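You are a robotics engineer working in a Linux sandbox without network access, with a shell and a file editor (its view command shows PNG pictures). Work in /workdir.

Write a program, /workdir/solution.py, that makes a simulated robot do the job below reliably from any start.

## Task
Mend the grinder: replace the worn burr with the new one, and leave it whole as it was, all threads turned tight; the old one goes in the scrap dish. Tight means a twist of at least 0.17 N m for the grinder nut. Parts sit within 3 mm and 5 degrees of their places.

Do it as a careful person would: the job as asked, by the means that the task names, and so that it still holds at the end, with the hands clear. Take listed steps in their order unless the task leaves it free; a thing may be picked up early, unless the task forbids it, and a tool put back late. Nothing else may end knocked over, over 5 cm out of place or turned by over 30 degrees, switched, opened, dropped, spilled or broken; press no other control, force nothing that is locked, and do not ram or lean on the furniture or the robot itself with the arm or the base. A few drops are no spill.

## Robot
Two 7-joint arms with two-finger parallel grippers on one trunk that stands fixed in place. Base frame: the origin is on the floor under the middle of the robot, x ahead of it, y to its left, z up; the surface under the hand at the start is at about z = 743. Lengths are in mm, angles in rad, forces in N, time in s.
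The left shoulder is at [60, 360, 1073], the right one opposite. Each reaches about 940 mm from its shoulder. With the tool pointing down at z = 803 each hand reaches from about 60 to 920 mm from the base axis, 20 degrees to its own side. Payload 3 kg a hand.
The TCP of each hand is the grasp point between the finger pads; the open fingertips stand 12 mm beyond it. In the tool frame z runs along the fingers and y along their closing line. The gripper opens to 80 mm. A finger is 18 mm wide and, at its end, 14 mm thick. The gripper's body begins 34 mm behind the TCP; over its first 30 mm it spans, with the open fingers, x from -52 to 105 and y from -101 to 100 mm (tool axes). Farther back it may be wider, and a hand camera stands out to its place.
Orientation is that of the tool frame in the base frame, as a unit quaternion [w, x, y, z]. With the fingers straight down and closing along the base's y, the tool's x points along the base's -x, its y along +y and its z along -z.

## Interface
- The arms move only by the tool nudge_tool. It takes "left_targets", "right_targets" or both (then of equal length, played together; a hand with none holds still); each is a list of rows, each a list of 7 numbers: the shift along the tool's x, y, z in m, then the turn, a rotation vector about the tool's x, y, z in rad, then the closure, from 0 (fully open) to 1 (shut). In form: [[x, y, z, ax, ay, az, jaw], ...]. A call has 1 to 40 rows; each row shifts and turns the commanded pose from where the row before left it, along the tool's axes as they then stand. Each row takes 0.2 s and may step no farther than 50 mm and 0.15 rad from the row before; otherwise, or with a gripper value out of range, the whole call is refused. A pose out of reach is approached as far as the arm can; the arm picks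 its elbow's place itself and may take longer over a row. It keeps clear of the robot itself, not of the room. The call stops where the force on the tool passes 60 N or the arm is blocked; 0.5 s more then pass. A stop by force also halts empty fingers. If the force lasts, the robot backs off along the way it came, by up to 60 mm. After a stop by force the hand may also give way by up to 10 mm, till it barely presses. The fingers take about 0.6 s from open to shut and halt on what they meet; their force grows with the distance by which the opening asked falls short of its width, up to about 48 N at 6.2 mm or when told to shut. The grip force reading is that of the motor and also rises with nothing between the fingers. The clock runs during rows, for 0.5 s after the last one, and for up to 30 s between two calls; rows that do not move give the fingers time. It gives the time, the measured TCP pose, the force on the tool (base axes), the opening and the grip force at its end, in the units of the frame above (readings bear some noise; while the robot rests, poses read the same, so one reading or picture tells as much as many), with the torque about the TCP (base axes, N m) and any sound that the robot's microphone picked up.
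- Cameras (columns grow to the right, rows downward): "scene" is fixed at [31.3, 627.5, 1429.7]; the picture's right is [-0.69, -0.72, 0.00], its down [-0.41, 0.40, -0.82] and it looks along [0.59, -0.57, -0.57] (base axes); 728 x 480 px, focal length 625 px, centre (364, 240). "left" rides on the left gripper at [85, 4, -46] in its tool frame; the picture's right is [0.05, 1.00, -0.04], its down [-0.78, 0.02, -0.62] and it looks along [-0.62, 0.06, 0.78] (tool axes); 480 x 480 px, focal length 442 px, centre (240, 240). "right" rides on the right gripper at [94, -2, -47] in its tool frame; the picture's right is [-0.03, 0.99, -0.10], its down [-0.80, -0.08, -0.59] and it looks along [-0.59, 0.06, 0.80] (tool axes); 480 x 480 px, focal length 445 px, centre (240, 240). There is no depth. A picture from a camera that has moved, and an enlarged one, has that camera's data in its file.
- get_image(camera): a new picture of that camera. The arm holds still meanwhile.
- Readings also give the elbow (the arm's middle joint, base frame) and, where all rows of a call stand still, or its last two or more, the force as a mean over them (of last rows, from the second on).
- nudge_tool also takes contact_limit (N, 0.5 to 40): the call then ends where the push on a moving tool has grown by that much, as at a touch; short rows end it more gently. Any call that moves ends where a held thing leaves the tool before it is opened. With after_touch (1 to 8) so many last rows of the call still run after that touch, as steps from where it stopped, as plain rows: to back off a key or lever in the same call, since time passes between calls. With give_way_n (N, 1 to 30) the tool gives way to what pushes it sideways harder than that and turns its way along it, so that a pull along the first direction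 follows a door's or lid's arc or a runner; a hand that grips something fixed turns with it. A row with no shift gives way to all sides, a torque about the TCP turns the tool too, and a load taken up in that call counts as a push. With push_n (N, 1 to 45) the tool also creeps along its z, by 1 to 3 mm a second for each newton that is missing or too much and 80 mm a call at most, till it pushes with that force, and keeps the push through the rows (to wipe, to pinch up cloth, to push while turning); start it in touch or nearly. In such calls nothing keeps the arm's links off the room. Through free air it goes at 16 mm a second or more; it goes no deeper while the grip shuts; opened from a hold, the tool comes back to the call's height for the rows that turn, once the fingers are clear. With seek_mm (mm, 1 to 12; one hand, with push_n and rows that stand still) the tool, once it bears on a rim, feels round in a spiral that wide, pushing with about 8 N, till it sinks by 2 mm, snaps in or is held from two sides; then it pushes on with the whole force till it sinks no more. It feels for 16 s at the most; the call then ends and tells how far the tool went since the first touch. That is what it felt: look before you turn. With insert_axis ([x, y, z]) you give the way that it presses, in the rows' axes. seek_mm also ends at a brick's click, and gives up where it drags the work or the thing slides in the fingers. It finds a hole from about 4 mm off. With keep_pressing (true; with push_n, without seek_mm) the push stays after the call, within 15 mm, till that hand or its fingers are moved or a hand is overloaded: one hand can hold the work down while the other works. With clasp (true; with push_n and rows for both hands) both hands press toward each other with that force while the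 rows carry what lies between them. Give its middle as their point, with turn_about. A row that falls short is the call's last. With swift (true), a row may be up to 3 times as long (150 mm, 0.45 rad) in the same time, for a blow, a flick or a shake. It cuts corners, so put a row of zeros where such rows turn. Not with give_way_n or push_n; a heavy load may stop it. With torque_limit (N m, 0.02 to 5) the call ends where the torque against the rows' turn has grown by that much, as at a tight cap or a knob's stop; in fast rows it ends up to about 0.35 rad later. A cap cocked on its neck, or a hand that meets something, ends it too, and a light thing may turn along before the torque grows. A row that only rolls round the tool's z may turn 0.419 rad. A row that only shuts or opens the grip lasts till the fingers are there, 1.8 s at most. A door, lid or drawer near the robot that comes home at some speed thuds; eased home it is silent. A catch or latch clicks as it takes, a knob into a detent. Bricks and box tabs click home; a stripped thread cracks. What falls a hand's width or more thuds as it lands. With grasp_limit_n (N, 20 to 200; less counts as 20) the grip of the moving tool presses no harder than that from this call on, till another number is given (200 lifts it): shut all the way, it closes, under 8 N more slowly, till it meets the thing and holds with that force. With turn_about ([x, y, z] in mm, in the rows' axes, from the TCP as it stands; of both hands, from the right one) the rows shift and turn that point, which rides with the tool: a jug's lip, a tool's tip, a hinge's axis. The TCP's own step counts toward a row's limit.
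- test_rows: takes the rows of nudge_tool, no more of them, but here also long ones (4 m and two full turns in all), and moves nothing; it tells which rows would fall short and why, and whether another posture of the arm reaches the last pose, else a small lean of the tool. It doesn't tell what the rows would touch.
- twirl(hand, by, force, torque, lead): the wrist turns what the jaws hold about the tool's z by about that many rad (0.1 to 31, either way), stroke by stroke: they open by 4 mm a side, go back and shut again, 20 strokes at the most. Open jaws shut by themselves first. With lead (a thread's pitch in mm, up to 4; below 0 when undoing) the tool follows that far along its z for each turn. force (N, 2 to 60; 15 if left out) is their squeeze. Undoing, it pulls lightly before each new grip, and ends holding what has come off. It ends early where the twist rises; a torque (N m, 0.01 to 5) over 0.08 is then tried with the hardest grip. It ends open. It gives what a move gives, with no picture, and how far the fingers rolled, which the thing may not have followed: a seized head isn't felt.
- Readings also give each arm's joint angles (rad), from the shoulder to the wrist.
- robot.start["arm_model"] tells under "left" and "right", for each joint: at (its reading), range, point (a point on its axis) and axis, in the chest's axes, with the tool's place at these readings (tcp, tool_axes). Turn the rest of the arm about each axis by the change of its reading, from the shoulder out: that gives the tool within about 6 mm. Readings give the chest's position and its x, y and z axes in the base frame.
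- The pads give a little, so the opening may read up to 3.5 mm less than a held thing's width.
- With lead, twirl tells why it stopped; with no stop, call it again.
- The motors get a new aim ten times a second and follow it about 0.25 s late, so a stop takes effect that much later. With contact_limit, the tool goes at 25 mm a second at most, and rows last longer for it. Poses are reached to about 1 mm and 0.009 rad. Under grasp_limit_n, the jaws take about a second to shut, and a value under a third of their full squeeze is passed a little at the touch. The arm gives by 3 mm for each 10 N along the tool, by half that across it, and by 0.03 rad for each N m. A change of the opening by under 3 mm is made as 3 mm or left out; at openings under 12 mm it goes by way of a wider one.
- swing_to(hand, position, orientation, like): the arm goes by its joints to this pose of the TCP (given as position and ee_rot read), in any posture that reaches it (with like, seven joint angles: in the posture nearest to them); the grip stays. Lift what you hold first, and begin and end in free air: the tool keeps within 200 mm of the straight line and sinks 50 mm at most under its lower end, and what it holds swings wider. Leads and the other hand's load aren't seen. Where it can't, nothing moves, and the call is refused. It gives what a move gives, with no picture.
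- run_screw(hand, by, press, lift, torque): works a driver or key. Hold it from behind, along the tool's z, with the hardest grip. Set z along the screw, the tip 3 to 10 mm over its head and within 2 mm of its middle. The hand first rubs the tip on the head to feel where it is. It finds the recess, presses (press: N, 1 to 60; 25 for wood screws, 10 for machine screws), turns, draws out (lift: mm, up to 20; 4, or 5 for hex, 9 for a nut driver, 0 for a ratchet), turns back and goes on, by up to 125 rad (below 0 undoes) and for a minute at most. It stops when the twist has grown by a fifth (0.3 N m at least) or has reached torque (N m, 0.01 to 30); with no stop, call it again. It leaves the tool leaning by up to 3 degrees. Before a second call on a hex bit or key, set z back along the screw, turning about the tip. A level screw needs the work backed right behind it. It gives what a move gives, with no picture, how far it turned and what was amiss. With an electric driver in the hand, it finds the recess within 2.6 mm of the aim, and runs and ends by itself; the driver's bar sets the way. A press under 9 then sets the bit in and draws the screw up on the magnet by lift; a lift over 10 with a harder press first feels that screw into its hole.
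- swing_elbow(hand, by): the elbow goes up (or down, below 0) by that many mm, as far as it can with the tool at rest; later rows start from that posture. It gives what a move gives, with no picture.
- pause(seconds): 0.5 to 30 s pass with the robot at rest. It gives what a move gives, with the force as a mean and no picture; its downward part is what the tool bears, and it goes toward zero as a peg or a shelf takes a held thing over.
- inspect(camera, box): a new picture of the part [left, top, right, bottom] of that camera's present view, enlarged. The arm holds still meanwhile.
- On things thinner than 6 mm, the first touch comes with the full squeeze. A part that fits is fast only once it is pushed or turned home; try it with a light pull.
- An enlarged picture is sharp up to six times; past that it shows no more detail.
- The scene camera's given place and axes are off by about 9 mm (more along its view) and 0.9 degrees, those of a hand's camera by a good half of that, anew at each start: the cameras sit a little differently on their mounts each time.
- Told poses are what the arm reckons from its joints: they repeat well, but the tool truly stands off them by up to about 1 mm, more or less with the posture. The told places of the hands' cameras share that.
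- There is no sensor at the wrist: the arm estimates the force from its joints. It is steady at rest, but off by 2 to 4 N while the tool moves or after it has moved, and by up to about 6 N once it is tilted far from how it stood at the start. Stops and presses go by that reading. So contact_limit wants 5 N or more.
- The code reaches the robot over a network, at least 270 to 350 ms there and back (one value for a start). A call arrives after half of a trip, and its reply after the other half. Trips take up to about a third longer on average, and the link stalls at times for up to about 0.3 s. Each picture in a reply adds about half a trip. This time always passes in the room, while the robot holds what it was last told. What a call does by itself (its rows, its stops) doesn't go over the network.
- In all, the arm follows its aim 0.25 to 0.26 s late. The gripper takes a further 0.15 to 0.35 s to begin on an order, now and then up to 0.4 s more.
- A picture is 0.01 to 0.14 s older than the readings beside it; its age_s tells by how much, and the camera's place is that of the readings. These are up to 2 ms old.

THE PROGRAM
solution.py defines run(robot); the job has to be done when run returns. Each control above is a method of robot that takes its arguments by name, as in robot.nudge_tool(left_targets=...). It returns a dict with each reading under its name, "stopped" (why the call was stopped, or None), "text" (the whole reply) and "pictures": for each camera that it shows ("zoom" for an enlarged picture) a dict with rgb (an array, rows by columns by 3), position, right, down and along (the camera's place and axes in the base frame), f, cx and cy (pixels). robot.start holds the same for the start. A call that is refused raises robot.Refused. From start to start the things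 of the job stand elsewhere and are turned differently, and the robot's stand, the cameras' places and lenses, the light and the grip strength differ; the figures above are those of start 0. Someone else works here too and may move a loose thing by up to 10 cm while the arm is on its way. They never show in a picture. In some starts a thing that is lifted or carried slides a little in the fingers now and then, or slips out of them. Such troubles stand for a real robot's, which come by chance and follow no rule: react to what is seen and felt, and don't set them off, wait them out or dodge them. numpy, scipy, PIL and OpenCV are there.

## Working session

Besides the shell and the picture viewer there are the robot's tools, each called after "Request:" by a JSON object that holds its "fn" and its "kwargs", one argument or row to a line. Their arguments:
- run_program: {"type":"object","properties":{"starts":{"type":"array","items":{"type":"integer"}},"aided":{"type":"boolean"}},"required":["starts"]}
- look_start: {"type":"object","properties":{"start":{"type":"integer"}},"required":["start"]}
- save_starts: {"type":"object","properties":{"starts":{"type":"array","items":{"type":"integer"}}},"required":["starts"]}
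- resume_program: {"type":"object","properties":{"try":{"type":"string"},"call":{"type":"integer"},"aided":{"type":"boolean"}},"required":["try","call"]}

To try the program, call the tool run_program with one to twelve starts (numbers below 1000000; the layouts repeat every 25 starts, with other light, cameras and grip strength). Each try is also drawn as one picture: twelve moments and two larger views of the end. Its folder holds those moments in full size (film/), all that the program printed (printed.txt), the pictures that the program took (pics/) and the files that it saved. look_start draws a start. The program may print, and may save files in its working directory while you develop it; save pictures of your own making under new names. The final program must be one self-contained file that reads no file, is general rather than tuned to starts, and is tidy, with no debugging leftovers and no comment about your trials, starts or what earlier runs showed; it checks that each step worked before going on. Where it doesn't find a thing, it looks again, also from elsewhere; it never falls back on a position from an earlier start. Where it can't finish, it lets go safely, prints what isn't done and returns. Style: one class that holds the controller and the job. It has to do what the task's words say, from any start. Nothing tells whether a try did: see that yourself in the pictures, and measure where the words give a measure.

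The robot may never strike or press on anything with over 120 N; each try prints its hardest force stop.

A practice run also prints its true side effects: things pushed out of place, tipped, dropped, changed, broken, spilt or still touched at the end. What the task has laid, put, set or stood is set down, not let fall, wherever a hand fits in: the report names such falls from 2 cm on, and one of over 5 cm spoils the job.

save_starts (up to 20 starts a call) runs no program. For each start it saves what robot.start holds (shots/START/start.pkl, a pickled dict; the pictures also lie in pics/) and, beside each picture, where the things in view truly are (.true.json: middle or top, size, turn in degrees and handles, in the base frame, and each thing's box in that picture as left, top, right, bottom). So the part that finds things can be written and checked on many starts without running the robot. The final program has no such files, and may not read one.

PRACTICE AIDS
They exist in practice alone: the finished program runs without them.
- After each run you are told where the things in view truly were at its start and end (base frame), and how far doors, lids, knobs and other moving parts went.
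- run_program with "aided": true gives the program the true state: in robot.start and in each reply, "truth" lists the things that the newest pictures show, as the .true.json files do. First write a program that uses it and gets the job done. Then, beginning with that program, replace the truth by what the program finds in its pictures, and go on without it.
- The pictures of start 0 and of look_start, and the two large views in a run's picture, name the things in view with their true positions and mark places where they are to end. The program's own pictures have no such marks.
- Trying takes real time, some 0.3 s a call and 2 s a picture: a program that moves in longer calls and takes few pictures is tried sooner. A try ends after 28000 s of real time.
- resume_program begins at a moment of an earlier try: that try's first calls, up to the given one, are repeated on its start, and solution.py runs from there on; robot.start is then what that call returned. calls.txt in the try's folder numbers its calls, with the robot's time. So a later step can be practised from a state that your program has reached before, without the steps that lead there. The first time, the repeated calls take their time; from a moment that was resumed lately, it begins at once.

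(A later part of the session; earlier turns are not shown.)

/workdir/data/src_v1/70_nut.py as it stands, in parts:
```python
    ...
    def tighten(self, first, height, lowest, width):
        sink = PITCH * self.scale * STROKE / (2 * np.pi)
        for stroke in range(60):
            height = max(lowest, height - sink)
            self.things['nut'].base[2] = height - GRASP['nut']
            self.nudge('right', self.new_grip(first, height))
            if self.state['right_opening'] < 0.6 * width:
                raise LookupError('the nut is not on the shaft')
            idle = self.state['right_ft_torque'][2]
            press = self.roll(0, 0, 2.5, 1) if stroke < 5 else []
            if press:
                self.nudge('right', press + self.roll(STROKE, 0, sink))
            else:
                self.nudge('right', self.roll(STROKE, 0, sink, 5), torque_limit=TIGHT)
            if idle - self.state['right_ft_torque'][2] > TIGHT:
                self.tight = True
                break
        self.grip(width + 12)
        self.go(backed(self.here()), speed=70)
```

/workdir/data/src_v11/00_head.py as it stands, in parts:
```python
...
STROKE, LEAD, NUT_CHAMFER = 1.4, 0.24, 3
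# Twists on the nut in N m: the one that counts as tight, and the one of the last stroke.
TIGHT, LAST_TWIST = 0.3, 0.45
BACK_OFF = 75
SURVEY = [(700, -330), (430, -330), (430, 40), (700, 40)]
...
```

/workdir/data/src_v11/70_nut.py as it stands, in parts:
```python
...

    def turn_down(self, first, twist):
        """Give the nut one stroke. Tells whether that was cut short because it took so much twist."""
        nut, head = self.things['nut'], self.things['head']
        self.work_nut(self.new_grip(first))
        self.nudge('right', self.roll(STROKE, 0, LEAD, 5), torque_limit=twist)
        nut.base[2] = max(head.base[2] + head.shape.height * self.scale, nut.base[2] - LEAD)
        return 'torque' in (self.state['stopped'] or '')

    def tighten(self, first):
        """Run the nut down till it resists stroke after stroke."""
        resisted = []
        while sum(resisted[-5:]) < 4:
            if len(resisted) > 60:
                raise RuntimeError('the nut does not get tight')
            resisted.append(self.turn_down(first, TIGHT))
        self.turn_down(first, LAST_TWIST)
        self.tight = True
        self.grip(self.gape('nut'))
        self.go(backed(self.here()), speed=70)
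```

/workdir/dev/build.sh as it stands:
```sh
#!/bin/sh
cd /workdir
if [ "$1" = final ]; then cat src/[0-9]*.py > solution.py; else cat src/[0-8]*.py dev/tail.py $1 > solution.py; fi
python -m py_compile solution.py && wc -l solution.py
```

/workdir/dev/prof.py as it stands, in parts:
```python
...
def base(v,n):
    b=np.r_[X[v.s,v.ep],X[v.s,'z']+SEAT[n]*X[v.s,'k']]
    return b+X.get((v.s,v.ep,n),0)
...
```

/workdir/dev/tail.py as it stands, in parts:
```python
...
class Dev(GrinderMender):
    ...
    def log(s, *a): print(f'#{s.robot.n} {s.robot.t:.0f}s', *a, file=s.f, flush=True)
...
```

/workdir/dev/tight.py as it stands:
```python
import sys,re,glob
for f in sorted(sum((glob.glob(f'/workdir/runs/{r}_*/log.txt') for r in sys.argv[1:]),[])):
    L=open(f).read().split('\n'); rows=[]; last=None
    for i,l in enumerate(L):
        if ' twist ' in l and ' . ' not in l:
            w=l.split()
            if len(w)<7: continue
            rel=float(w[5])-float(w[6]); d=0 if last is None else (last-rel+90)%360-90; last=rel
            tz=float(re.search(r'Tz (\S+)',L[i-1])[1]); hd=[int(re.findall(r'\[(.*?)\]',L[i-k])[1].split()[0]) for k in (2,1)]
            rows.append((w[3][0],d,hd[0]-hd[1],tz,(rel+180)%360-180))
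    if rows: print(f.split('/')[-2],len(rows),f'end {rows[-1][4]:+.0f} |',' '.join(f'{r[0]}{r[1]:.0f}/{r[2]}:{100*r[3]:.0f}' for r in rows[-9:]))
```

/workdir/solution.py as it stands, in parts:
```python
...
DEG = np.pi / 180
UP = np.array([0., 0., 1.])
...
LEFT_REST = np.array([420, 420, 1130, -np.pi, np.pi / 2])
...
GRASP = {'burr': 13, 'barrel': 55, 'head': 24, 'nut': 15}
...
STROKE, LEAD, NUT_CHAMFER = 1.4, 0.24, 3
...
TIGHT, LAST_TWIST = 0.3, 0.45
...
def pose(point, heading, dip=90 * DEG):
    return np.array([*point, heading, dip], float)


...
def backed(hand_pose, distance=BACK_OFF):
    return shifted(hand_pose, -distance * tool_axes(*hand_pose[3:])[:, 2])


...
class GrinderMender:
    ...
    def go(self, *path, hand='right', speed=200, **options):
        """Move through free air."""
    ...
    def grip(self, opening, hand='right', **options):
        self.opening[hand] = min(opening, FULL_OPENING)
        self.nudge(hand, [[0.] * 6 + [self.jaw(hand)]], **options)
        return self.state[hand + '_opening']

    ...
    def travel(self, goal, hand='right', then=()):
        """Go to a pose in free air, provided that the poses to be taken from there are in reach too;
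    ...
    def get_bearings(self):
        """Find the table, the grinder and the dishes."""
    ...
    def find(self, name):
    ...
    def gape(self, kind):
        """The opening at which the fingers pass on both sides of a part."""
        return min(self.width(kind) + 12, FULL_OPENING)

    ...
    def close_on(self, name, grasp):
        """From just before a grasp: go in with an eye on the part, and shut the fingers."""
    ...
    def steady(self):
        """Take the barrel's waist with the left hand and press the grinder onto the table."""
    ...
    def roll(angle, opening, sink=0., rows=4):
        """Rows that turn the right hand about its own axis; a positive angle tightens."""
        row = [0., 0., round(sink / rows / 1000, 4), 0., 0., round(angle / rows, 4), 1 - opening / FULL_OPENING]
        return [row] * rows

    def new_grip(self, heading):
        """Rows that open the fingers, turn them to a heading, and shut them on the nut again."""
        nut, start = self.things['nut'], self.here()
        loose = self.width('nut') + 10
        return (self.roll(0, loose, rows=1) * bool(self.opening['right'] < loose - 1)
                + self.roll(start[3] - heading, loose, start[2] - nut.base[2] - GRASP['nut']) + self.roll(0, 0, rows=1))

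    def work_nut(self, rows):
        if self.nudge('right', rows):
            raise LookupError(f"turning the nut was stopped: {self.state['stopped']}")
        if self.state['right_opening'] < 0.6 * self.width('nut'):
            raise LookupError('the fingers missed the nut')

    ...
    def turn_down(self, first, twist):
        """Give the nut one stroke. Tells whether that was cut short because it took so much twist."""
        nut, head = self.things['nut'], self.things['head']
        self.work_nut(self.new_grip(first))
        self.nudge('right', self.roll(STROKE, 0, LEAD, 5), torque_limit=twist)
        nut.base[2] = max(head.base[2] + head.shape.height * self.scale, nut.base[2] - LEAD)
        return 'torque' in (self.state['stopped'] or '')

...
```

```bash
cd /workdir && sed -i 's/if len(w)<7: continue/if len(w)<8: continue/; s/rel=float(w\[5\])-float(w\[6\])/rel=float(w[6])-float(w[7])/; s/rows\[-9:\]/rows[-7:]/' dev/tight.py; python dev/tight.py 058 036 035 | sed 's/:[-0-9]*//g'
```

```text
035_start59 27 end +21 | F81/80 F81/80 T33/32 T23/22 T1/1 T2/0 T12/11
035_start68 34 end -23 | F81/80 F80/80 T79/79 T20/16 T-12/0 T1/5 T14/19
035_start69 35 end +29 | F80/80 F80/80 T55/48 T8/19 T-1/23 T-3/13 F7/80
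035_start70 34 end +38 | F80/80 F81/80 T57/63 T11/1 T1/2 T-1/2 T15/14
035_start71 26 end +18 | F81/80 F80/80 T74/73 T2/2 T4/5 T1/1 T4/3
035_start72 33 end +21 | F81/80 T55/52 F18/80 T1/1 T0/2 T0/2 F0/80
035_start73 31 end -51 | F80/81 F80/81 T32/34 T9/8 T1/8 T6/15 T21/38
035_start74 35 end -28 | F81/80 T37/37 F80/80 T31/38 T25/30 T12/5 T17/21
035_start75 37 end +4 | F81/80 F80/80 T19/20 T1/21 T21/53 T1/6 T-1/43
035_start76 30 end +39 | F80/81 F81/81 T48/66 T14/16 T1/22 T1/20 F1/81
035_start77 30 end -7 | F80/80 F80/80 T78/80 T1/1 T1/1 T7/9 T27/47
035_start78 33 end +7 | F81/80 F81/80 T75/71 T3/2 T3/5 T4/7 T4/12
036_start100 36 end -7 | F80/80 F81/80 T40/37 T9/1 T2/2 T2/3 T11/10
036_start101 30 end +5 | F82/80 F81/80 T30/35 T2/5 T-1/4 T1/4 T11/17
036_start74 36 end +19 | F80/80 F80/80 T17/15 T4/16 T-10/2 T10/15 T0/22
036_start79 33 end +35 | F80/80 F62/80 T8/17 T0/23 T0/22 T0/23 F0/80
036_start81 32 end -58 | F80/80 F80/80 T51/50 T7/7 T20/30 T0/1 T0/32
036_start85 35 end +40 | F81/81 F81/81 T32/33 T5/5 T15/20 T22/11 T0/7
036_start86 32 end -29 | F80/81 F80/81 T31/53 T-13/4 T0/4 T3/7 T18/25
036_start87 34 end +19 | F81/80 F80/80 T69/71 T50/55 T10/29 T0/1 T7/78
036_start91 35 end -24 | F79/81 F80/81 T40/61 T0/2 T6/31 T0/3 T0/2
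036_start95 33 end -24 | F80/81 F81/81 T47/45 T0/3 T4/6 T3/10 T5/13
036_start96 26 end -3 | F81/80 F80/80 T79/79 T6/2 T6/1 T3/2 T4/9
036_start97 32 end -10 | F80/80 F80/80 T23/37 T16/27 T0/5 T0/2 F1/80
058_start107 32 end -76 | F81/80 F80/80 T48/54 T-11/8 T3/12 T5/16 T8/25
058_start132 32 end -63 | F80/80 F80/80 T27/27 T4/3 T24/24 T-6/3 T5/11
058_start136 32 end +16 | F81/80 F79/80 T14/13 T3/2 T1/1 T2/2 T13/15
058_start139 32 end +28 | F81/80 F80/80 T76/76 T23/34 T4/2 T2/3 T19/22
058_start157 33 end -33 | F80/80 F80/80 T36/33 T6/3 T3/5 T5/9 T3/14
058_start161 32 end +51 | F81/80 F80/80 T13/33 T6/2 T1/3 T5/7 T8/14
058_start164 32 end +35 | F81/80 F81/80 T49/39 T-1/2 T0/3 T-1/1 T1/3
058_start182 32 end -60 | F80/80 F80/80 T36/35 T14/14 T-9/3 T3/6 T35/46
```

```bash
cd /workdir && cat > dev/phase.py <<'EOF'
import sys,re,glob,collections
out=collections.defaultdict(list)
for f in sorted(glob.glob('/workdir/runs/0[2-6]*/log.txt')):
    run=f.split('/')[-2]
    if int(run[:3])<29: continue
    L=open(f).read().split('\n'); seqs=[[]]
    for l in L:
        if ' twist ' in l and ' . ' not in l:
            w=l.split()
            try: seqs[-1].append(float(w[6])-float(w[7]))
            except Exception: pass
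        elif 'screw_on>work_nut' in l and seqs[-1]: seqs.append([])
    s=seqs[-1]
    if len(s)<15: continue
    adv=[(a-b+90)%360-90 for a,b in zip(s,s[1:])]
    W=lambda a:(a+180)%360-180
    out[int(run.split('start')[1].split('_')[0])%25].append(f"{W(s[0]):+.0f}>{W(s[-1]):+.0f}({sum(adv):.0f})")
for k in sorted(out): print(k,*out[k])
EOF
python dev/phase.py
```

```text
0 -103>-53(2470) -42>+0(2478) -48>+4(2468) -48>-7(2479) -51>+1(2468)
1 -170>+25(1965) -170>-37(2027) -174>+39(1947) -169>+5(1986) -173>-45(2032)
2 -141>-51(2070) -122>+29(2009) -125>-7(2042)
3 +135>+53(2242) +108>+7(2261) +91>+8(2243) +144>+57(2247)
4 -5>+11(2144) -4>+35(2121) +7>+43(2124) -1>-14(2173)
5 -130>+80(2310) +160>+10(2310) -131>+26(2363) -127>+65(2328)
6 -63>-18(2115) -63>-22(2119) -51>-58(2167)
7 -53>-39(2146) -47>-23(2136) -59>-38(2139) -85>-62(2137) -54>-37(2143) -94>-76(2142) -81>-63(2142) -52>-33(2141) -56>-60(2164)
8 -86>-132(2206) +118>+64(2214) +56>-47(2263) +72>+57(2175)
9 -75>-12(1737) -93>-65(1772) -16>+21(1763) -92>-23(1731)
10 -121>-33(2432) -74>+43(2403) -72>+40(2408) -130>-7(2397) -94>-1(2427) -79>+41(2400)
11 +15>+85(2090) -83>-43(2120) -58>-29(2131) -70>-45(2135) +179>-152(2131) -19>+16(2125) +13>+51(2122)
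12 -175>-3(2348) -109>+43(2368) -166>+19(2335) -162>+21(2337)
13 +1>+16(1785) +0>+27(1773) -8>+12(1780) -9>+56(1735) -2>+68(1730)
14 +87>-15(2262) +37>+15(2182) +53>+42(2171) +31>+4(2187) +89>+67(2182) +42>+56(2146) +123>+96(2187) +60>+28(2192) +19>+35(2144)
15 -13>+24(1763) -160>-131(1771) -11>+64(1725) -15>+9(1776) -19>+45(1736)
16 -154>-10(2376) -155>+9(2356) -174>-24(2370) +176>-32(2368) -154>-6(2372)
17 -13>+19(1768) -9>-6(1797) +3>+22(1781) -69>-36(1767)
18 +93>-32(2285) +95>-23(2278) +96>-9(2265) +93>+22(2231)
19 -81>+54(2385) -84>+29(2407) -23>+66(2431)
20 +63>-42(2265) +118>+38(2240) +48>-24(2232) +41>-39(2240) +116>+26(2250)
21 -106>-18(1712) -107>+11(1682) -92>+18(1690) -96>-3(1707) -153>-38(1685) -29>+85(1686)
22 -33>+8(2119) -30>+21(2109) -39>-10(2131) -31>+19(2110) -22>+7(2131)
23 -147>-28(2041) -138>-51(2073) -135>-19(2044) -138>-28(2050)
24 -160>-28(2388) -164>+19(2337) -106>+47(2367) -136>-4(2388)
```

```bash
cd /workdir
cat > dev/x_margin.py <<'EOF'

def RESUME(m):
    T = m.robot.T; rng = np.random.default_rng(int(abs(m.robot.start['right_position'][0]) * 10))
    m.go(LEFT_REST, hand='left'); m.get_bearings(); m.find('nut'); m.steady()
    nut = m.things['nut']
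    lo = m.steadying[3] + 2 * np.pi - STROKE / 2; hi = lo + STROKE
    grasp = pose(nut.base + UP * GRASP['nut'], lo); m.opening['right'] = m.gape('nut')
    m.travel(backed(grasp), then=[grasp]); m.close_on('nut', grasp)
    yaw = lambda: int((T['grinder nut']['yaw'] - T['grinder foot']['yaw'] + 150) % 360 - 150)
    tz = lambda: int(round(100 * m.state['right_ft_torque'][2]))
    def undo(to):
        for _ in range(6):
            left = (to - yaw()) * DEG
            if left < 4 * DEG: break
            m.work_nut(m.new_grip(lo) + m.roll(-min(left, STROKE), 0, -LEAD)); nut.base[2] += LEAD * min(left, STROKE) / STROKE
    def tighten():
        resisted, out = [], [yaw()]
        while sum(resisted[-5:]) < 4 and len(resisted) < 25:
            resisted.append(m.turn_down(hi, TIGHT)); out.append('FT'[resisted[-1]] + str(yaw()))
        r = m.turn_down(hi, LAST_TWIST); out.append('ft'[r] + str(yaw()))
        m.grip(m.gape('nut')); m.log('RES tight', yaw(), '|', *out)
    tighten()
    for k in range(9):
        undo(rng.uniform(20, 100)); tighten()
    for k in range(2):
        undo(25 - 10 * k); m.work_nut(m.new_grip(hi)); out = [f'{yaw()}:{tz()}']
        for j in range(20):
            m.work_nut(m.roll(0.07, 0, rows=1)); out.append(f'{yaw()}:{tz()}')
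        m.log('RES steps', *out)
EOF
dev/build.sh dev/x_margin.py
```

```text
1667 solution.py
```

Request:
{"fn": "run_program", "kwargs": {
  "starts": [3,69,72,76,79,97,161,164,210,215,220,221],
  "aided": true
}}

```text
start 3: the program ran to its end; ended at 505 s after 233 calls; force stops 0; side effects: mill barrel is still touched; mill nut is still touched; picture: runs/064_start3/film.png
truly, at the start (base frame, mm): grinder foot middle [531.0, -129.0, 831.0], turned -122.0 degrees; burr middle [455.0, 15.0, 763.0], turned 172.0 degrees; grinder barrel middle [531.0, -129.0, 819.0], turned -122.0 degrees; grinder head middle [531.0, -129.0, 881.0], turned -122.0 degrees; grinder nut middle [531.0, -129.0, 911.0], turned -122.0 degrees; mill scrap top [695.0, -181.0, 753.0], turned -69.0 degrees
truly, at the end (base frame, mm): grinder foot middle [532.0, -131.0, 831.0], turned -124.0 degrees; burr middle [455.0, 15.0, 763.0], turned 172.0 degrees; grinder barrel middle [533.0, -132.0, 819.0], turned -124.0 degrees; grinder head middle [533.0, -132.0, 881.0], turned -124.0 degrees; grinder nut middle [532.0, -131.0, 911.0], turned -158.0 degrees; mill scrap top [695.0, -181.0, 753.0], turned -69.0 degrees; spares dish middle [484.0, 18.0, 755.0], turned -106.0 degrees; scrap dish middle [695.0, -181.0, 755.0], turned -69.0 degrees; grinder leaflet middle [956.0, -160.0, 886.0], turned -96.0 degrees

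start 69: the program ran to its end; ended at 524 s after 235 calls; force stops 0; side effects: mill barrel is still touched; mill nut is still touched; picture: runs/064_start69/film.png
truly, at the start (base frame, mm): grinder foot middle [533.0, -114.0, 811.0], turned -109.0 degrees; burr middle [479.0, 107.0, 745.0], turned 32.0 degrees; grinder barrel middle [533.0, -114.0, 799.0], turned -109.0 degrees; grinder head middle [533.0, -114.0, 860.0], turned -109.0 degrees; grinder nut middle [533.0, -114.0, 889.0], turned -109.0 degrees; mill scrap top [645.0, -18.0, 736.0], turned -94.0 degrees; spares dish middle [466.0, 115.0, 738.0], turned -102.0 degrees; scrap dish middle [645.0, -18.0, 738.0], turned -94.0 degrees
truly, at the end (base frame, mm): grinder foot middle [535.0, -115.0, 811.0], turned -110.0 degrees; burr middle [479.0, 107.0, 745.0], turned 32.0 degrees; grinder barrel middle [536.0, -115.0, 799.0], turned -111.0 degrees; grinder head middle [536.0, -115.0, 860.0], turned -111.0 degrees; grinder nut middle [536.0, -115.0, 889.0], turned -153.0 degrees; mill scrap top [645.0, -18.0, 736.0], turned -94.0 degrees; scrap dish middle [645.0, -18.0, 738.0], turned -94.0 degrees; spares dish middle [466.0, 115.0, 738.0], turned -102.0 degrees; grinder leaflet middle [937.0, -65.0, 869.0], turned -96.0 degrees

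start 72: the program ran to its end; ended at 550 s after 248 calls; force stops 0; side effects: mill barrel is still touched; mill nut is still touched; picture: runs/064_start72/film.png
truly, at the start (base frame, mm): grinder foot middle [560.0, 25.0, 823.0], turned -109.0 degrees; burr middle [540.0, 194.0, 758.0], turned -87.0 degrees; grinder barrel middle [560.0, 25.0, 811.0], turned -109.0 degrees; grinder head middle [560.0, 25.0, 870.0], turned -109.0 degrees; grinder nut middle [560.0, 25.0, 899.0], turned 155.0 degrees; mill scrap top [698.0, 141.0, 749.0], turned -151.0 degrees; spares dish middle [524.0, 208.0, 751.0], turned -73.0 degrees; scrap dish middle [698.0, 141.0, 751.0], turned -151.0 degrees
truly, at the end (base frame, mm): grinder foot middle [561.0, 24.0, 822.0], turned -111.0 degrees; burr middle [540.0, 194.0, 758.0], turned -87.0 degrees; grinder barrel middle [559.0, 24.0, 811.0], turned -111.0 degrees; grinder head middle [561.0, 24.0, 870.0], turned -111.0 degrees; grinder nut middle [561.0, 24.0, 898.0], turned -147.0 degrees; mill scrap top [698.0, 141.0, 749.0], turned -151.0 degrees; scrap dish middle [698.0, 141.0, 751.0], turned -151.0 degrees; spares dish middle [524.0, 208.0, 751.0], turned -73.0 degrees; grinder leaflet middle [912.0, 78.0, 870.0], turned -79.0 degrees

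start 76: the program ran to its end; ended at 577 s after 252 calls; force stops 0; side effects: mill barrel is still touched; mill nut is still touched; picture: runs/064_start76/film.png
truly, at the start (base frame, mm): grinder foot middle [500.0, -80.0, 819.0], turned -54.0 degrees; burr middle [501.0, 41.0, 757.0], turned 162.0 degrees; grinder barrel middle [500.0, -80.0, 808.0], turned -54.0 degrees; grinder head middle [500.0, -80.0, 866.0], turned -54.0 degrees; grinder nut middle [500.0, -80.0, 894.0], turned -55.0 degrees; mill scrap top [688.0, 22.0, 748.0], turned 73.0 degrees; scrap dish middle [688.0, 22.0, 750.0], turned 73.0 degrees; spares dish middle [523.0, 45.0, 750.0], turned -94.0 degrees; grinder leaflet middle [907.0, -14.0, 867.0], turned -81.0 degrees
truly, at the end (base frame, mm): grinder foot middle [501.0, -79.0, 819.0], turned -61.0 degrees; grinder barrel middle [503.0, -80.0, 808.0], turned -62.0 degrees; grinder head middle [502.0, -80.0, 866.0], turned -62.0 degrees; grinder nut middle [501.0, -79.0, 893.0], turned -100.0 degrees; mill scrap top [688.0, 22.0, 748.0], turned 73.0 degrees; scrap dish middle [688.0, 22.0, 750.0], turned 73.0 degrees; grinder leaflet middle [907.0, -14.0, 867.0], turned -81.0 degrees

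start 79: the program ran to its end; ended at 554 s after 249 calls; force stops 0; side effects: mill barrel is still touched; mill nut is still touched; picture: runs/064_start79/film.png
truly, at the start (base frame, mm): grinder foot middle [585.0, -84.0, 828.0], turned -28.0 degrees; burr middle [422.0, -8.0, 762.0], turned 58.0 degrees; grinder barrel middle [585.0, -84.0, 817.0], turned -28.0 degrees; grinder head middle [585.0, -84.0, 877.0], turned -28.0 degrees; grinder nut middle [585.0, -84.0, 906.0], turned -173.0 degrees; mill scrap top [686.0, 59.0, 753.0], turned -60.0 degrees; scrap dish middle [686.0, 59.0, 755.0], turned -60.0 degrees
truly, at the end (base frame, mm): grinder foot middle [586.0, -85.0, 828.0], turned -34.0 degrees; burr middle [422.0, -8.0, 762.0], turned 58.0 degrees; grinder barrel middle [587.0, -85.0, 817.0], turned -35.0 degrees; grinder head middle [587.0, -85.0, 877.0], turned -35.0 degrees; grinder nut middle [586.0, -85.0, 906.0], turned -73.0 degrees; mill scrap top [686.0, 59.0, 753.0], turned -60.0 degrees; spares dish middle [439.0, 5.0, 755.0], turned -62.0 degrees; scrap dish middle [686.0, 59.0, 755.0], turned -60.0 degrees; grinder leaflet middle [879.0, 78.0, 875.0], turned -57.0 degrees

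start 97: the program ran to its end; ended at 547 s after 243 calls; force stops 0; side effects: mill barrel is still touched; mill nut is still touched; picture: runs/064_start97/film.png
truly, at the start (base frame, mm): grinder foot middle [560.0, 25.0, 823.0], turned -109.0 degrees; burr middle [540.0, 194.0, 758.0], turned -87.0 degrees; grinder barrel middle [560.0, 25.0, 811.0], turned -109.0 degrees; grinder head middle [560.0, 25.0, 870.0], turned -109.0 degrees; grinder nut middle [560.0, 25.0, 899.0], turned 155.0 degrees; mill scrap top [698.0, 141.0, 749.0], turned -151.0 degrees; spares dish middle [524.0, 208.0, 751.0], turned -73.0 degrees; scrap dish middle [698.0, 141.0, 751.0], turned -151.0 degrees
truly, at the end (base frame, mm): grinder foot middle [561.0, 24.0, 822.0], turned -111.0 degrees; burr middle [540.0, 194.0, 758.0], turned -87.0 degrees; grinder barrel middle [563.0, 23.0, 811.0], turned -111.0 degrees; grinder head middle [562.0, 24.0, 870.0], turned -111.0 degrees; grinder nut middle [561.0, 24.0, 898.0], turned -154.0 degrees; mill scrap top [698.0, 141.0, 749.0], turned -151.0 degrees; scrap dish middle [698.0, 141.0, 751.0], turned -151.0 degrees; spares dish middle [524.0, 208.0, 751.0], turned -73.0 degrees; grinder leaflet middle [912.0, 78.0, 870.0], turned -79.0 degrees

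start 161: the program ran to its end; ended at 513 s after 235 calls; force stops 0; side effects: mill barrel is still touched; mill nut is still touched; picture: runs/064_start161/film.png
truly, at the start (base frame, mm): grinder foot middle [514.0, -139.0, 813.0], turned -116.0 degrees; burr middle [384.0, -16.0, 744.0], turned -72.0 degrees; grinder barrel middle [514.0, -139.0, 801.0], turned -116.0 degrees; grinder head middle [514.0, -139.0, 864.0], turned -116.0 degrees; grinder nut middle [514.0, -139.0, 895.0], turned 177.0 degrees; scrap dish middle [552.0, 15.0, 736.0], turned -97.0 degrees
truly, at the end (base frame, mm): grinder foot middle [515.0, -141.0, 813.0], turned -122.0 degrees; burr middle [384.0, -16.0, 744.0], turned -72.0 degrees; grinder barrel middle [515.0, -142.0, 801.0], turned -123.0 degrees; grinder head middle [515.0, -142.0, 864.0], turned -123.0 degrees; grinder nut middle [515.0, -141.0, 894.0], turned -164.0 degrees; spares dish middle [412.0, -21.0, 736.0], turned -107.0 degrees; scrap dish middle [552.0, 15.0, 736.0], turned -97.0 degrees; grinder leaflet middle [908.0, -41.0, 858.0], turned -84.0 degrees

start 164: the program ran to its end; ended at 479 s after 227 calls; force stops 0; side effects: mill barrel is still touched; mill nut is still touched; picture: runs/064_start164/film.png
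truly, at the start (base frame, mm): grinder foot middle [713.0, -97.0, 811.0], turned -3.0 degrees; burr middle [525.0, -7.0, 746.0], turned -18.0 degrees; grinder barrel middle [713.0, -97.0, 799.0], turned -3.0 degrees; grinder head middle [713.0, -97.0, 859.0], turned -3.0 degrees; grinder nut middle [713.0, -97.0, 887.0], turned -3.0 degrees; mill scrap top [699.0, 134.0, 737.0], turned -19.0 degrees; scrap dish middle [699.0, 134.0, 739.0], turned -19.0 degrees; spares dish middle [543.0, -27.0, 739.0], turned -36.0 degrees
truly, at the end (base frame, mm): grinder foot middle [713.0, -99.0, 811.0], turned -4.0 degrees; burr middle [525.0, -7.0, 746.0], turned -18.0 degrees; grinder barrel middle [714.0, -99.0, 799.0], turned -5.0 degrees; grinder head middle [713.0, -99.0, 859.0], turned -5.0 degrees; grinder nut middle [713.0, -99.0, 887.0], turned -59.0 degrees; mill scrap top [699.0, 134.0, 737.0], turned -19.0 degrees; spares dish middle [543.0, -27.0, 739.0], turned -36.0 degrees; scrap dish middle [699.0, 134.0, 739.0], turned -19.0 degrees; grinder leaflet middle [949.0, 191.0, 866.0], turned -49.0 degrees

start 210: the program ran to its end; ended at 536 s after 245 calls; force stops 0; side effects: mill barrel is still touched; mill nut is still touched; picture: runs/064_start210/film.png
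truly, at the start (base frame, mm): grinder foot middle [501.0, 32.0, 825.0], turned -81.0 degrees; burr middle [401.0, 138.0, 760.0], turned -119.0 degrees; grinder barrel middle [501.0, 32.0, 813.0], turned -81.0 degrees; grinder head middle [501.0, 32.0, 873.0], turned -81.0 degrees; grinder nut middle [501.0, 32.0, 903.0], turned -163.0 degrees; mill scrap top [558.0, 224.0, 750.0], turned 105.0 degrees; scrap dish middle [558.0, 224.0, 752.0], turned 105.0 degrees; spares dish middle [424.0, 132.0, 752.0], turned -66.0 degrees
truly, at the end (base frame, mm): grinder foot middle [501.0, 31.0, 825.0], turned -82.0 degrees; burr middle [401.0, 138.0, 760.0], turned -119.0 degrees; grinder barrel middle [501.0, 30.0, 813.0], turned -84.0 degrees; grinder head middle [501.0, 30.0, 873.0], turned -84.0 degrees; grinder nut middle [501.0, 31.0, 902.0], turned -137.0 degrees; mill scrap top [558.0, 224.0, 750.0], turned 105.0 degrees; spares dish middle [424.0, 132.0, 752.0], turned -66.0 degrees; scrap dish middle [558.0, 224.0, 752.0], turned 105.0 degrees; grinder leaflet middle [860.0, 223.0, 884.0], turned -78.0 degrees

start 215: the program ran to its end; ended at 516 s after 233 calls; force stops 0; side effects: mill barrel is still touched; mill nut is still touched; picture: runs/064_start215/film.png
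truly, at the start (base frame, mm): grinder foot middle [579.0, 74.0, 820.0], turned -83.0 degrees; burr middle [460.0, 78.0, 753.0], turned -166.0 degrees; grinder barrel middle [579.0, 74.0, 808.0], turned -83.0 degrees; grinder head middle [579.0, 74.0, 870.0], turned -83.0 degrees; grinder nut middle [579.0, 74.0, 899.0], turned -83.0 degrees; mill scrap top [685.0, 120.0, 744.0], turned -66.0 degrees; spares dish middle [467.0, 97.0, 746.0], turned -36.0 degrees; scrap dish middle [685.0, 120.0, 746.0], turned -66.0 degrees
truly, at the end (base frame, mm): grinder foot middle [581.0, 73.0, 820.0], turned -80.0 degrees; burr middle [460.0, 78.0, 753.0], turned -166.0 degrees; grinder barrel middle [581.0, 74.0, 808.0], turned -78.0 degrees; grinder head middle [581.0, 74.0, 870.0], turned -78.0 degrees; grinder nut middle [581.0, 73.0, 899.0], turned -114.0 degrees; mill scrap top [685.0, 120.0, 744.0], turned -66.0 degrees; scrap dish middle [685.0, 120.0, 746.0], turned -66.0 degrees; spares dish middle [467.0, 97.0, 746.0], turned -36.0 degrees; grinder leaflet middle [927.0, 91.0, 874.0], turned -86.0 degrees

start 220: the program ran to its end; ended at 486 s after 229 calls; force stops 0; side effects: mill barrel is still touched; mill nut is still touched; picture: runs/064_start220/film.png
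truly, at the start (base frame, mm): grinder foot middle [587.0, -63.0, 824.0], turned -71.0 degrees; burr middle [398.0, 70.0, 759.0], turned 137.0 degrees; grinder barrel middle [587.0, -63.0, 813.0], turned -71.0 degrees; grinder head middle [587.0, -63.0, 873.0], turned -71.0 degrees; grinder nut middle [587.0, -63.0, 901.0], turned -71.0 degrees; mill scrap top [681.0, 127.0, 750.0], turned -71.0 degrees; scrap dish middle [681.0, 127.0, 752.0], turned -71.0 degrees; spares dish middle [412.0, 67.0, 752.0], turned -77.0 degrees
truly, at the end (base frame, mm): grinder foot middle [588.0, -65.0, 824.0], turned -73.0 degrees; burr middle [398.0, 70.0, 759.0], turned 137.0 degrees; grinder barrel middle [589.0, -65.0, 813.0], turned -73.0 degrees; grinder head middle [589.0, -65.0, 873.0], turned -73.0 degrees; grinder nut middle [588.0, -65.0, 901.0], turned -119.0 degrees; mill scrap top [681.0, 127.0, 750.0], turned -71.0 degrees; scrap dish middle [681.0, 127.0, 752.0], turned -71.0 degrees; spares dish middle [412.0, 67.0, 752.0], turned -77.0 degrees; grinder leaflet middle [925.0, 41.0, 883.0], turned -83.0 degrees

start 221: the program ran to its end; ended at 525 s after 242 calls; force stops 0; side effects: mill barrel is still touched; mill nut is still touched; picture: runs/064_start221/film.png
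truly, at the start (base frame, mm): grinder foot middle [598.0, -31.0, 829.0], turned -97.0 degrees; burr middle [678.0, 139.0, 759.0], turned -107.0 degrees; grinder barrel middle [598.0, -31.0, 817.0], turned -97.0 degrees; grinder head middle [598.0, -31.0, 881.0], turned -97.0 degrees; grinder nut middle [598.0, -31.0, 912.0], turned -135.0 degrees; mill scrap top [711.0, -96.0, 749.0], turned -50.0 degrees
truly, at the end (base frame, mm): grinder foot middle [599.0, -32.0, 829.0], turned -95.0 degrees; burr middle [678.0, 139.0, 759.0], turned -107.0 degrees; grinder barrel middle [600.0, -32.0, 817.0], turned -96.0 degrees; grinder head middle [600.0, -32.0, 881.0], turned -96.0 degrees; grinder nut middle [599.0, -32.0, 911.0], turned -135.0 degrees; mill scrap top [711.0, -96.0, 749.0], turned -50.0 degrees; scrap dish middle [711.0, -96.0, 751.0], turned -50.0 degrees; spares dish middle [687.0, 123.0, 751.0], turned -77.0 degrees; grinder leaflet middle [977.0, 202.0, 868.0], turned -66.0 degrees
```

```bash
cd /workdir && cp data/solution_v11.py solution.py && for f in runs/064_*/log.txt; do echo "$(echo $f | cut -d/ -f2) $(grep 'RES tight' $f | awk '{printf "%s ", $5}')"; done; echo; grep -h "RES tight" runs/064_*/log.txt | sort -k5,5nr | head -14 | cut -d' ' -f5-; python - <<'EOF'
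import glob,numpy as np,cv2
ims=[]
for f in sorted(glob.glob('/workdir/runs/064_*/log.txt')):
    im=np.full((260,330,3),255,np.uint8); P=[]
    X=lambda y:int((35-y)*3); Y=lambda t:int(200-t*2.6)
    for k,l in enumerate(l for l in open(f) if 'RES steps' in l):
        P+=[(k,*map(int,w.split(':'))) for w in l.split()[4:]]
    P=np.array(P); base=P[P[:,1]>0,2].mean()
    for t in (0,17,30,45): cv2.line(im,(0,Y(t)),(330,Y(t)),(0,0,255) if t==17 else (200,200,200),1)
    for y in (0,-20,-40,-60): cv2.line(im,(X(y),0),(X(y),260),(200,200,200),1); cv2.putText(im,str(y),(X(y)-10,255),0,.4,(0,0,0),1)
    for k,y,t in P: cv2.circle(im,(X(y),Y(t-base)),3,((200,80,0),(0,140,0))[k],-1)
    cv2.putText(im,f.split('/')[-2],(5,15),0,.5,(0,0,0),1); ims.append(im)
cv2.imwrite('/workdir/pics/ramp.png',np.vstack([np.hstack(ims[i:i+4]) for i in range(0,12,4)]))
EOF
```

```text
064_start161 -49 -45 -40 -45 -42 -36 -42 -48 -46 -45 
064_start164 -80 -78 -74 -82 -66 -57 -58 -81 -76 -71 
064_start210 -77 -56 -59 -73 -73 -77 -59 -56 -55 -56 
064_start215 -42 -40 -40 -43 -40 -41 -40 -40 -43 -40 
064_start220 -42 -38 -52 -38 -52 -51 -44 -38 -53 -38 
064_start221 -43 -44 -46 -41 -39 -48 -44 -46 -48 -45 
064_start3 -37 -38 -38 -36 -37 -37 -38 -38 -37 -38 
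064_start69 -47 -48 -47 -48 -47 -48 -49 -47 -49 -48 
064_start72 -43 -41 -42 -42 -40 -41 -41 -41 -45 -42 
064_start76 -46 -41 -48 -45 -46 -48 -39 -46 -44 -46 
064_start79 -45 -46 -44 -44 -44 -48 -45 -47 -47 -26 
064_start97 -44 -34 -44 -44 -48 -48 -47 -44 -49 -45 

-26 | 35 T-23 T-33 T-38 T-40 t-26
-34 | 62 F-18 T-41 T-41 T-42 T-29 t-34
-36 | 73 F-8 T-29 T-31 T-36 T-36 t-36
-36 | 35 T-28 T-28 T-31 T-30 t-36
-37 | 38 T-23 T-28 T-37 T-37 f-38
-37 | 45 T-21 T-27 T-37 T-37 t-37
-37 | 28 T-30 T-37 T-37 T-37 t-37
-37 | 0 T-30 T-37 T-37 F-37 T-37 f-37
-38 | 44 T2 T-29 T-28 T-29 t-38
-38 | 35 T-24 T-32 T-37 T-37 f-38
-38 | 31 T-17 T-39 T-42 T-28 t-38
-38 | 37 T-15 T-37 T-37 T-38 f-38
-38 | 65 F-14 T-29 T-30 T-40 T-47 t-38
-38 | 64 F-16 F-37 T-37 T-37 T-37 T-38 f-38
```

View /workdir/pics/ramp.png

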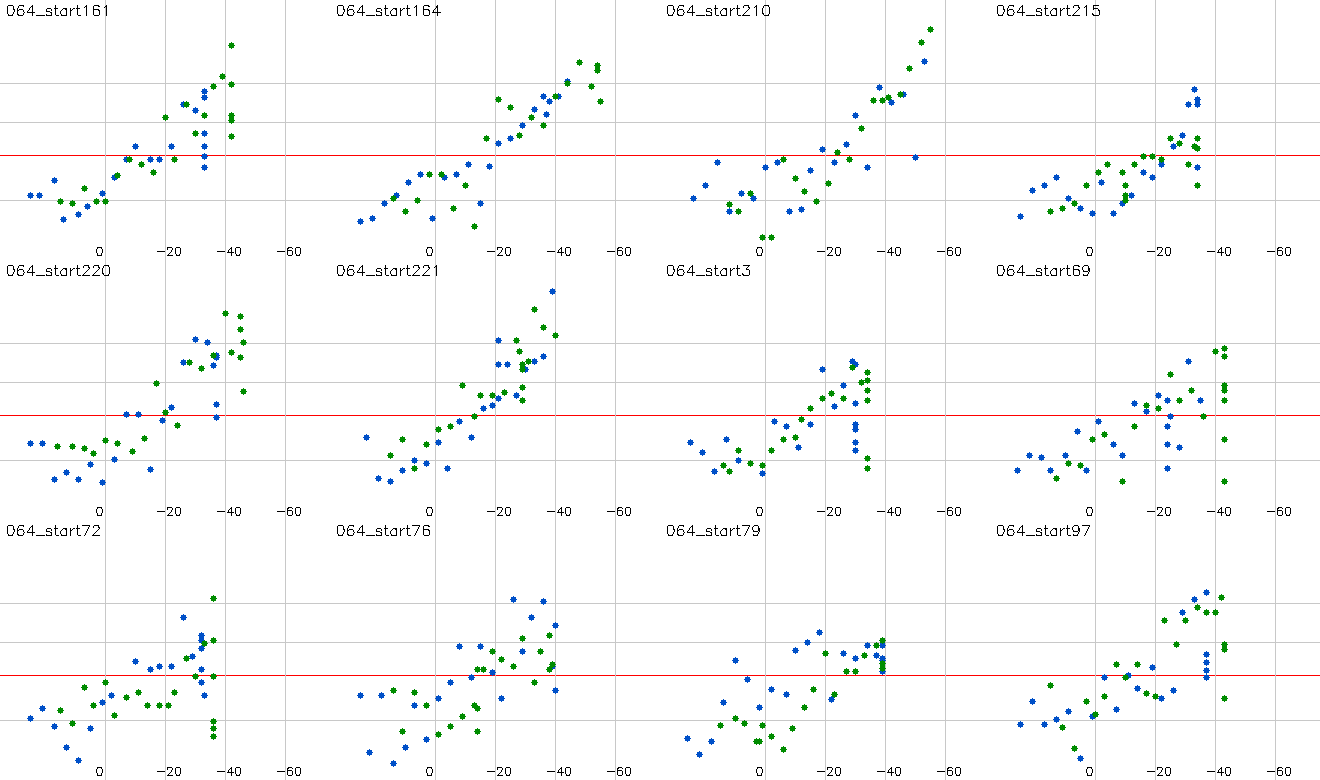

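```bash
cd /workdir
python - <<'EOF'
def sub(p,*pairs):
    s=open(p).read()
    for a,b in pairs:
        assert s.count(a)==1,a
        s=s.replace(a,b)
    open(p,'w').write(s)
sub('src/00_head.py',('''# Twists on the nut in N m: the one that counts as tight, and the one of the last stroke.
TIGHT, LAST_TWIST = 0.3, 0.45
''','''# The twist on the nut that counts as tight, in N m, and the turn that the nut is given on top of that.
TIGHT, LAST_TURN = 0.3, 0.4
'''))
sub('src/70_nut.py',('''    def turn_down(self, first, twist):
        """Give the nut one stroke. Tells whether that was cut short because it took so much twist."""
''','''    def turn_down(self, first):
        """Give the nut one stroke. Tells whether that was cut short because the nut is tight."""
'''),('torque_limit=twist','torque_limit=TIGHT'),('self.turn_down(first, TIGHT)','self.turn_down(first)'),
('''        """Run the nut down till it resists stroke after stroke."""
''','''        """Run the nut down till it resists stroke after stroke.
        A new grip can turn it back a little, so the last one is followed by a short turn that is not cut short."""
'''),('self.turn_down(first, LAST_TWIST)','self.work_nut(self.new_grip(first) + self.roll(LAST_TURN, 0))'))
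sub('dev/x_margin.py',('''        resisted, out = [], [yaw()]
''','''        resisted, out = [], [yaw()]; first = hi + rng.uniform(-0.2, 0.2)
'''),('m.turn_down(hi, TIGHT)','m.turn_down(first)'),
("r = m.turn_down(hi, LAST_TWIST); out.append('ft'[r] + str(yaw()))","m.work_nut(m.new_grip(first) + m.roll(LAST_TURN, 0))"),
('for k in range(9):','for k in range(14):'),('for k in range(2):','for k in range(0):'))
EOF
diff -r src data/src_v11; dev/build.sh dev/x_margin.py
```

```text
diff -r src/00_head.py data/src_v11/00_head.py
66,67c66,67
< # The twist on the nut that counts as tight, in N m, and the turn that the nut is given on top of that.
< TIGHT, LAST_TURN = 0.3, 0.4
---
> # Twists on the nut in N m: the one that counts as tight, and the one of the last stroke.
> TIGHT, LAST_TWIST = 0.3, 0.45
diff -r src/70_nut.py data/src_v11/70_nut.py
107,108c107,108
<     def turn_down(self, first):
<         """Give the nut one stroke. Tells whether that was cut short because the nut is tight."""
---
>     def turn_down(self, first, twist):
>         """Give the nut one stroke. Tells whether that was cut short because it took so much twist."""
111c111
<         self.nudge('right', self.roll(STROKE, 0, LEAD, 5), torque_limit=TIGHT)
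---
>         self.nudge('right', self.roll(STROKE, 0, LEAD, 5), torque_limit=twist)
116,117c116
<         """Run the nut down till it resists stroke after stroke.
<         A new grip can turn it back a little, so the last one is followed by a short turn that is not cut short."""
---
>         """Run the nut down till it resists stroke after stroke."""
122,123c121,122
<             resisted.append(self.turn_down(first))
<         self.work_nut(self.new_grip(first) + self.roll(LAST_TURN, 0))
---
>             resisted.append(self.turn_down(first, TIGHT))
>         self.turn_down(first, LAST_TWIST)
1668 solution.py
```

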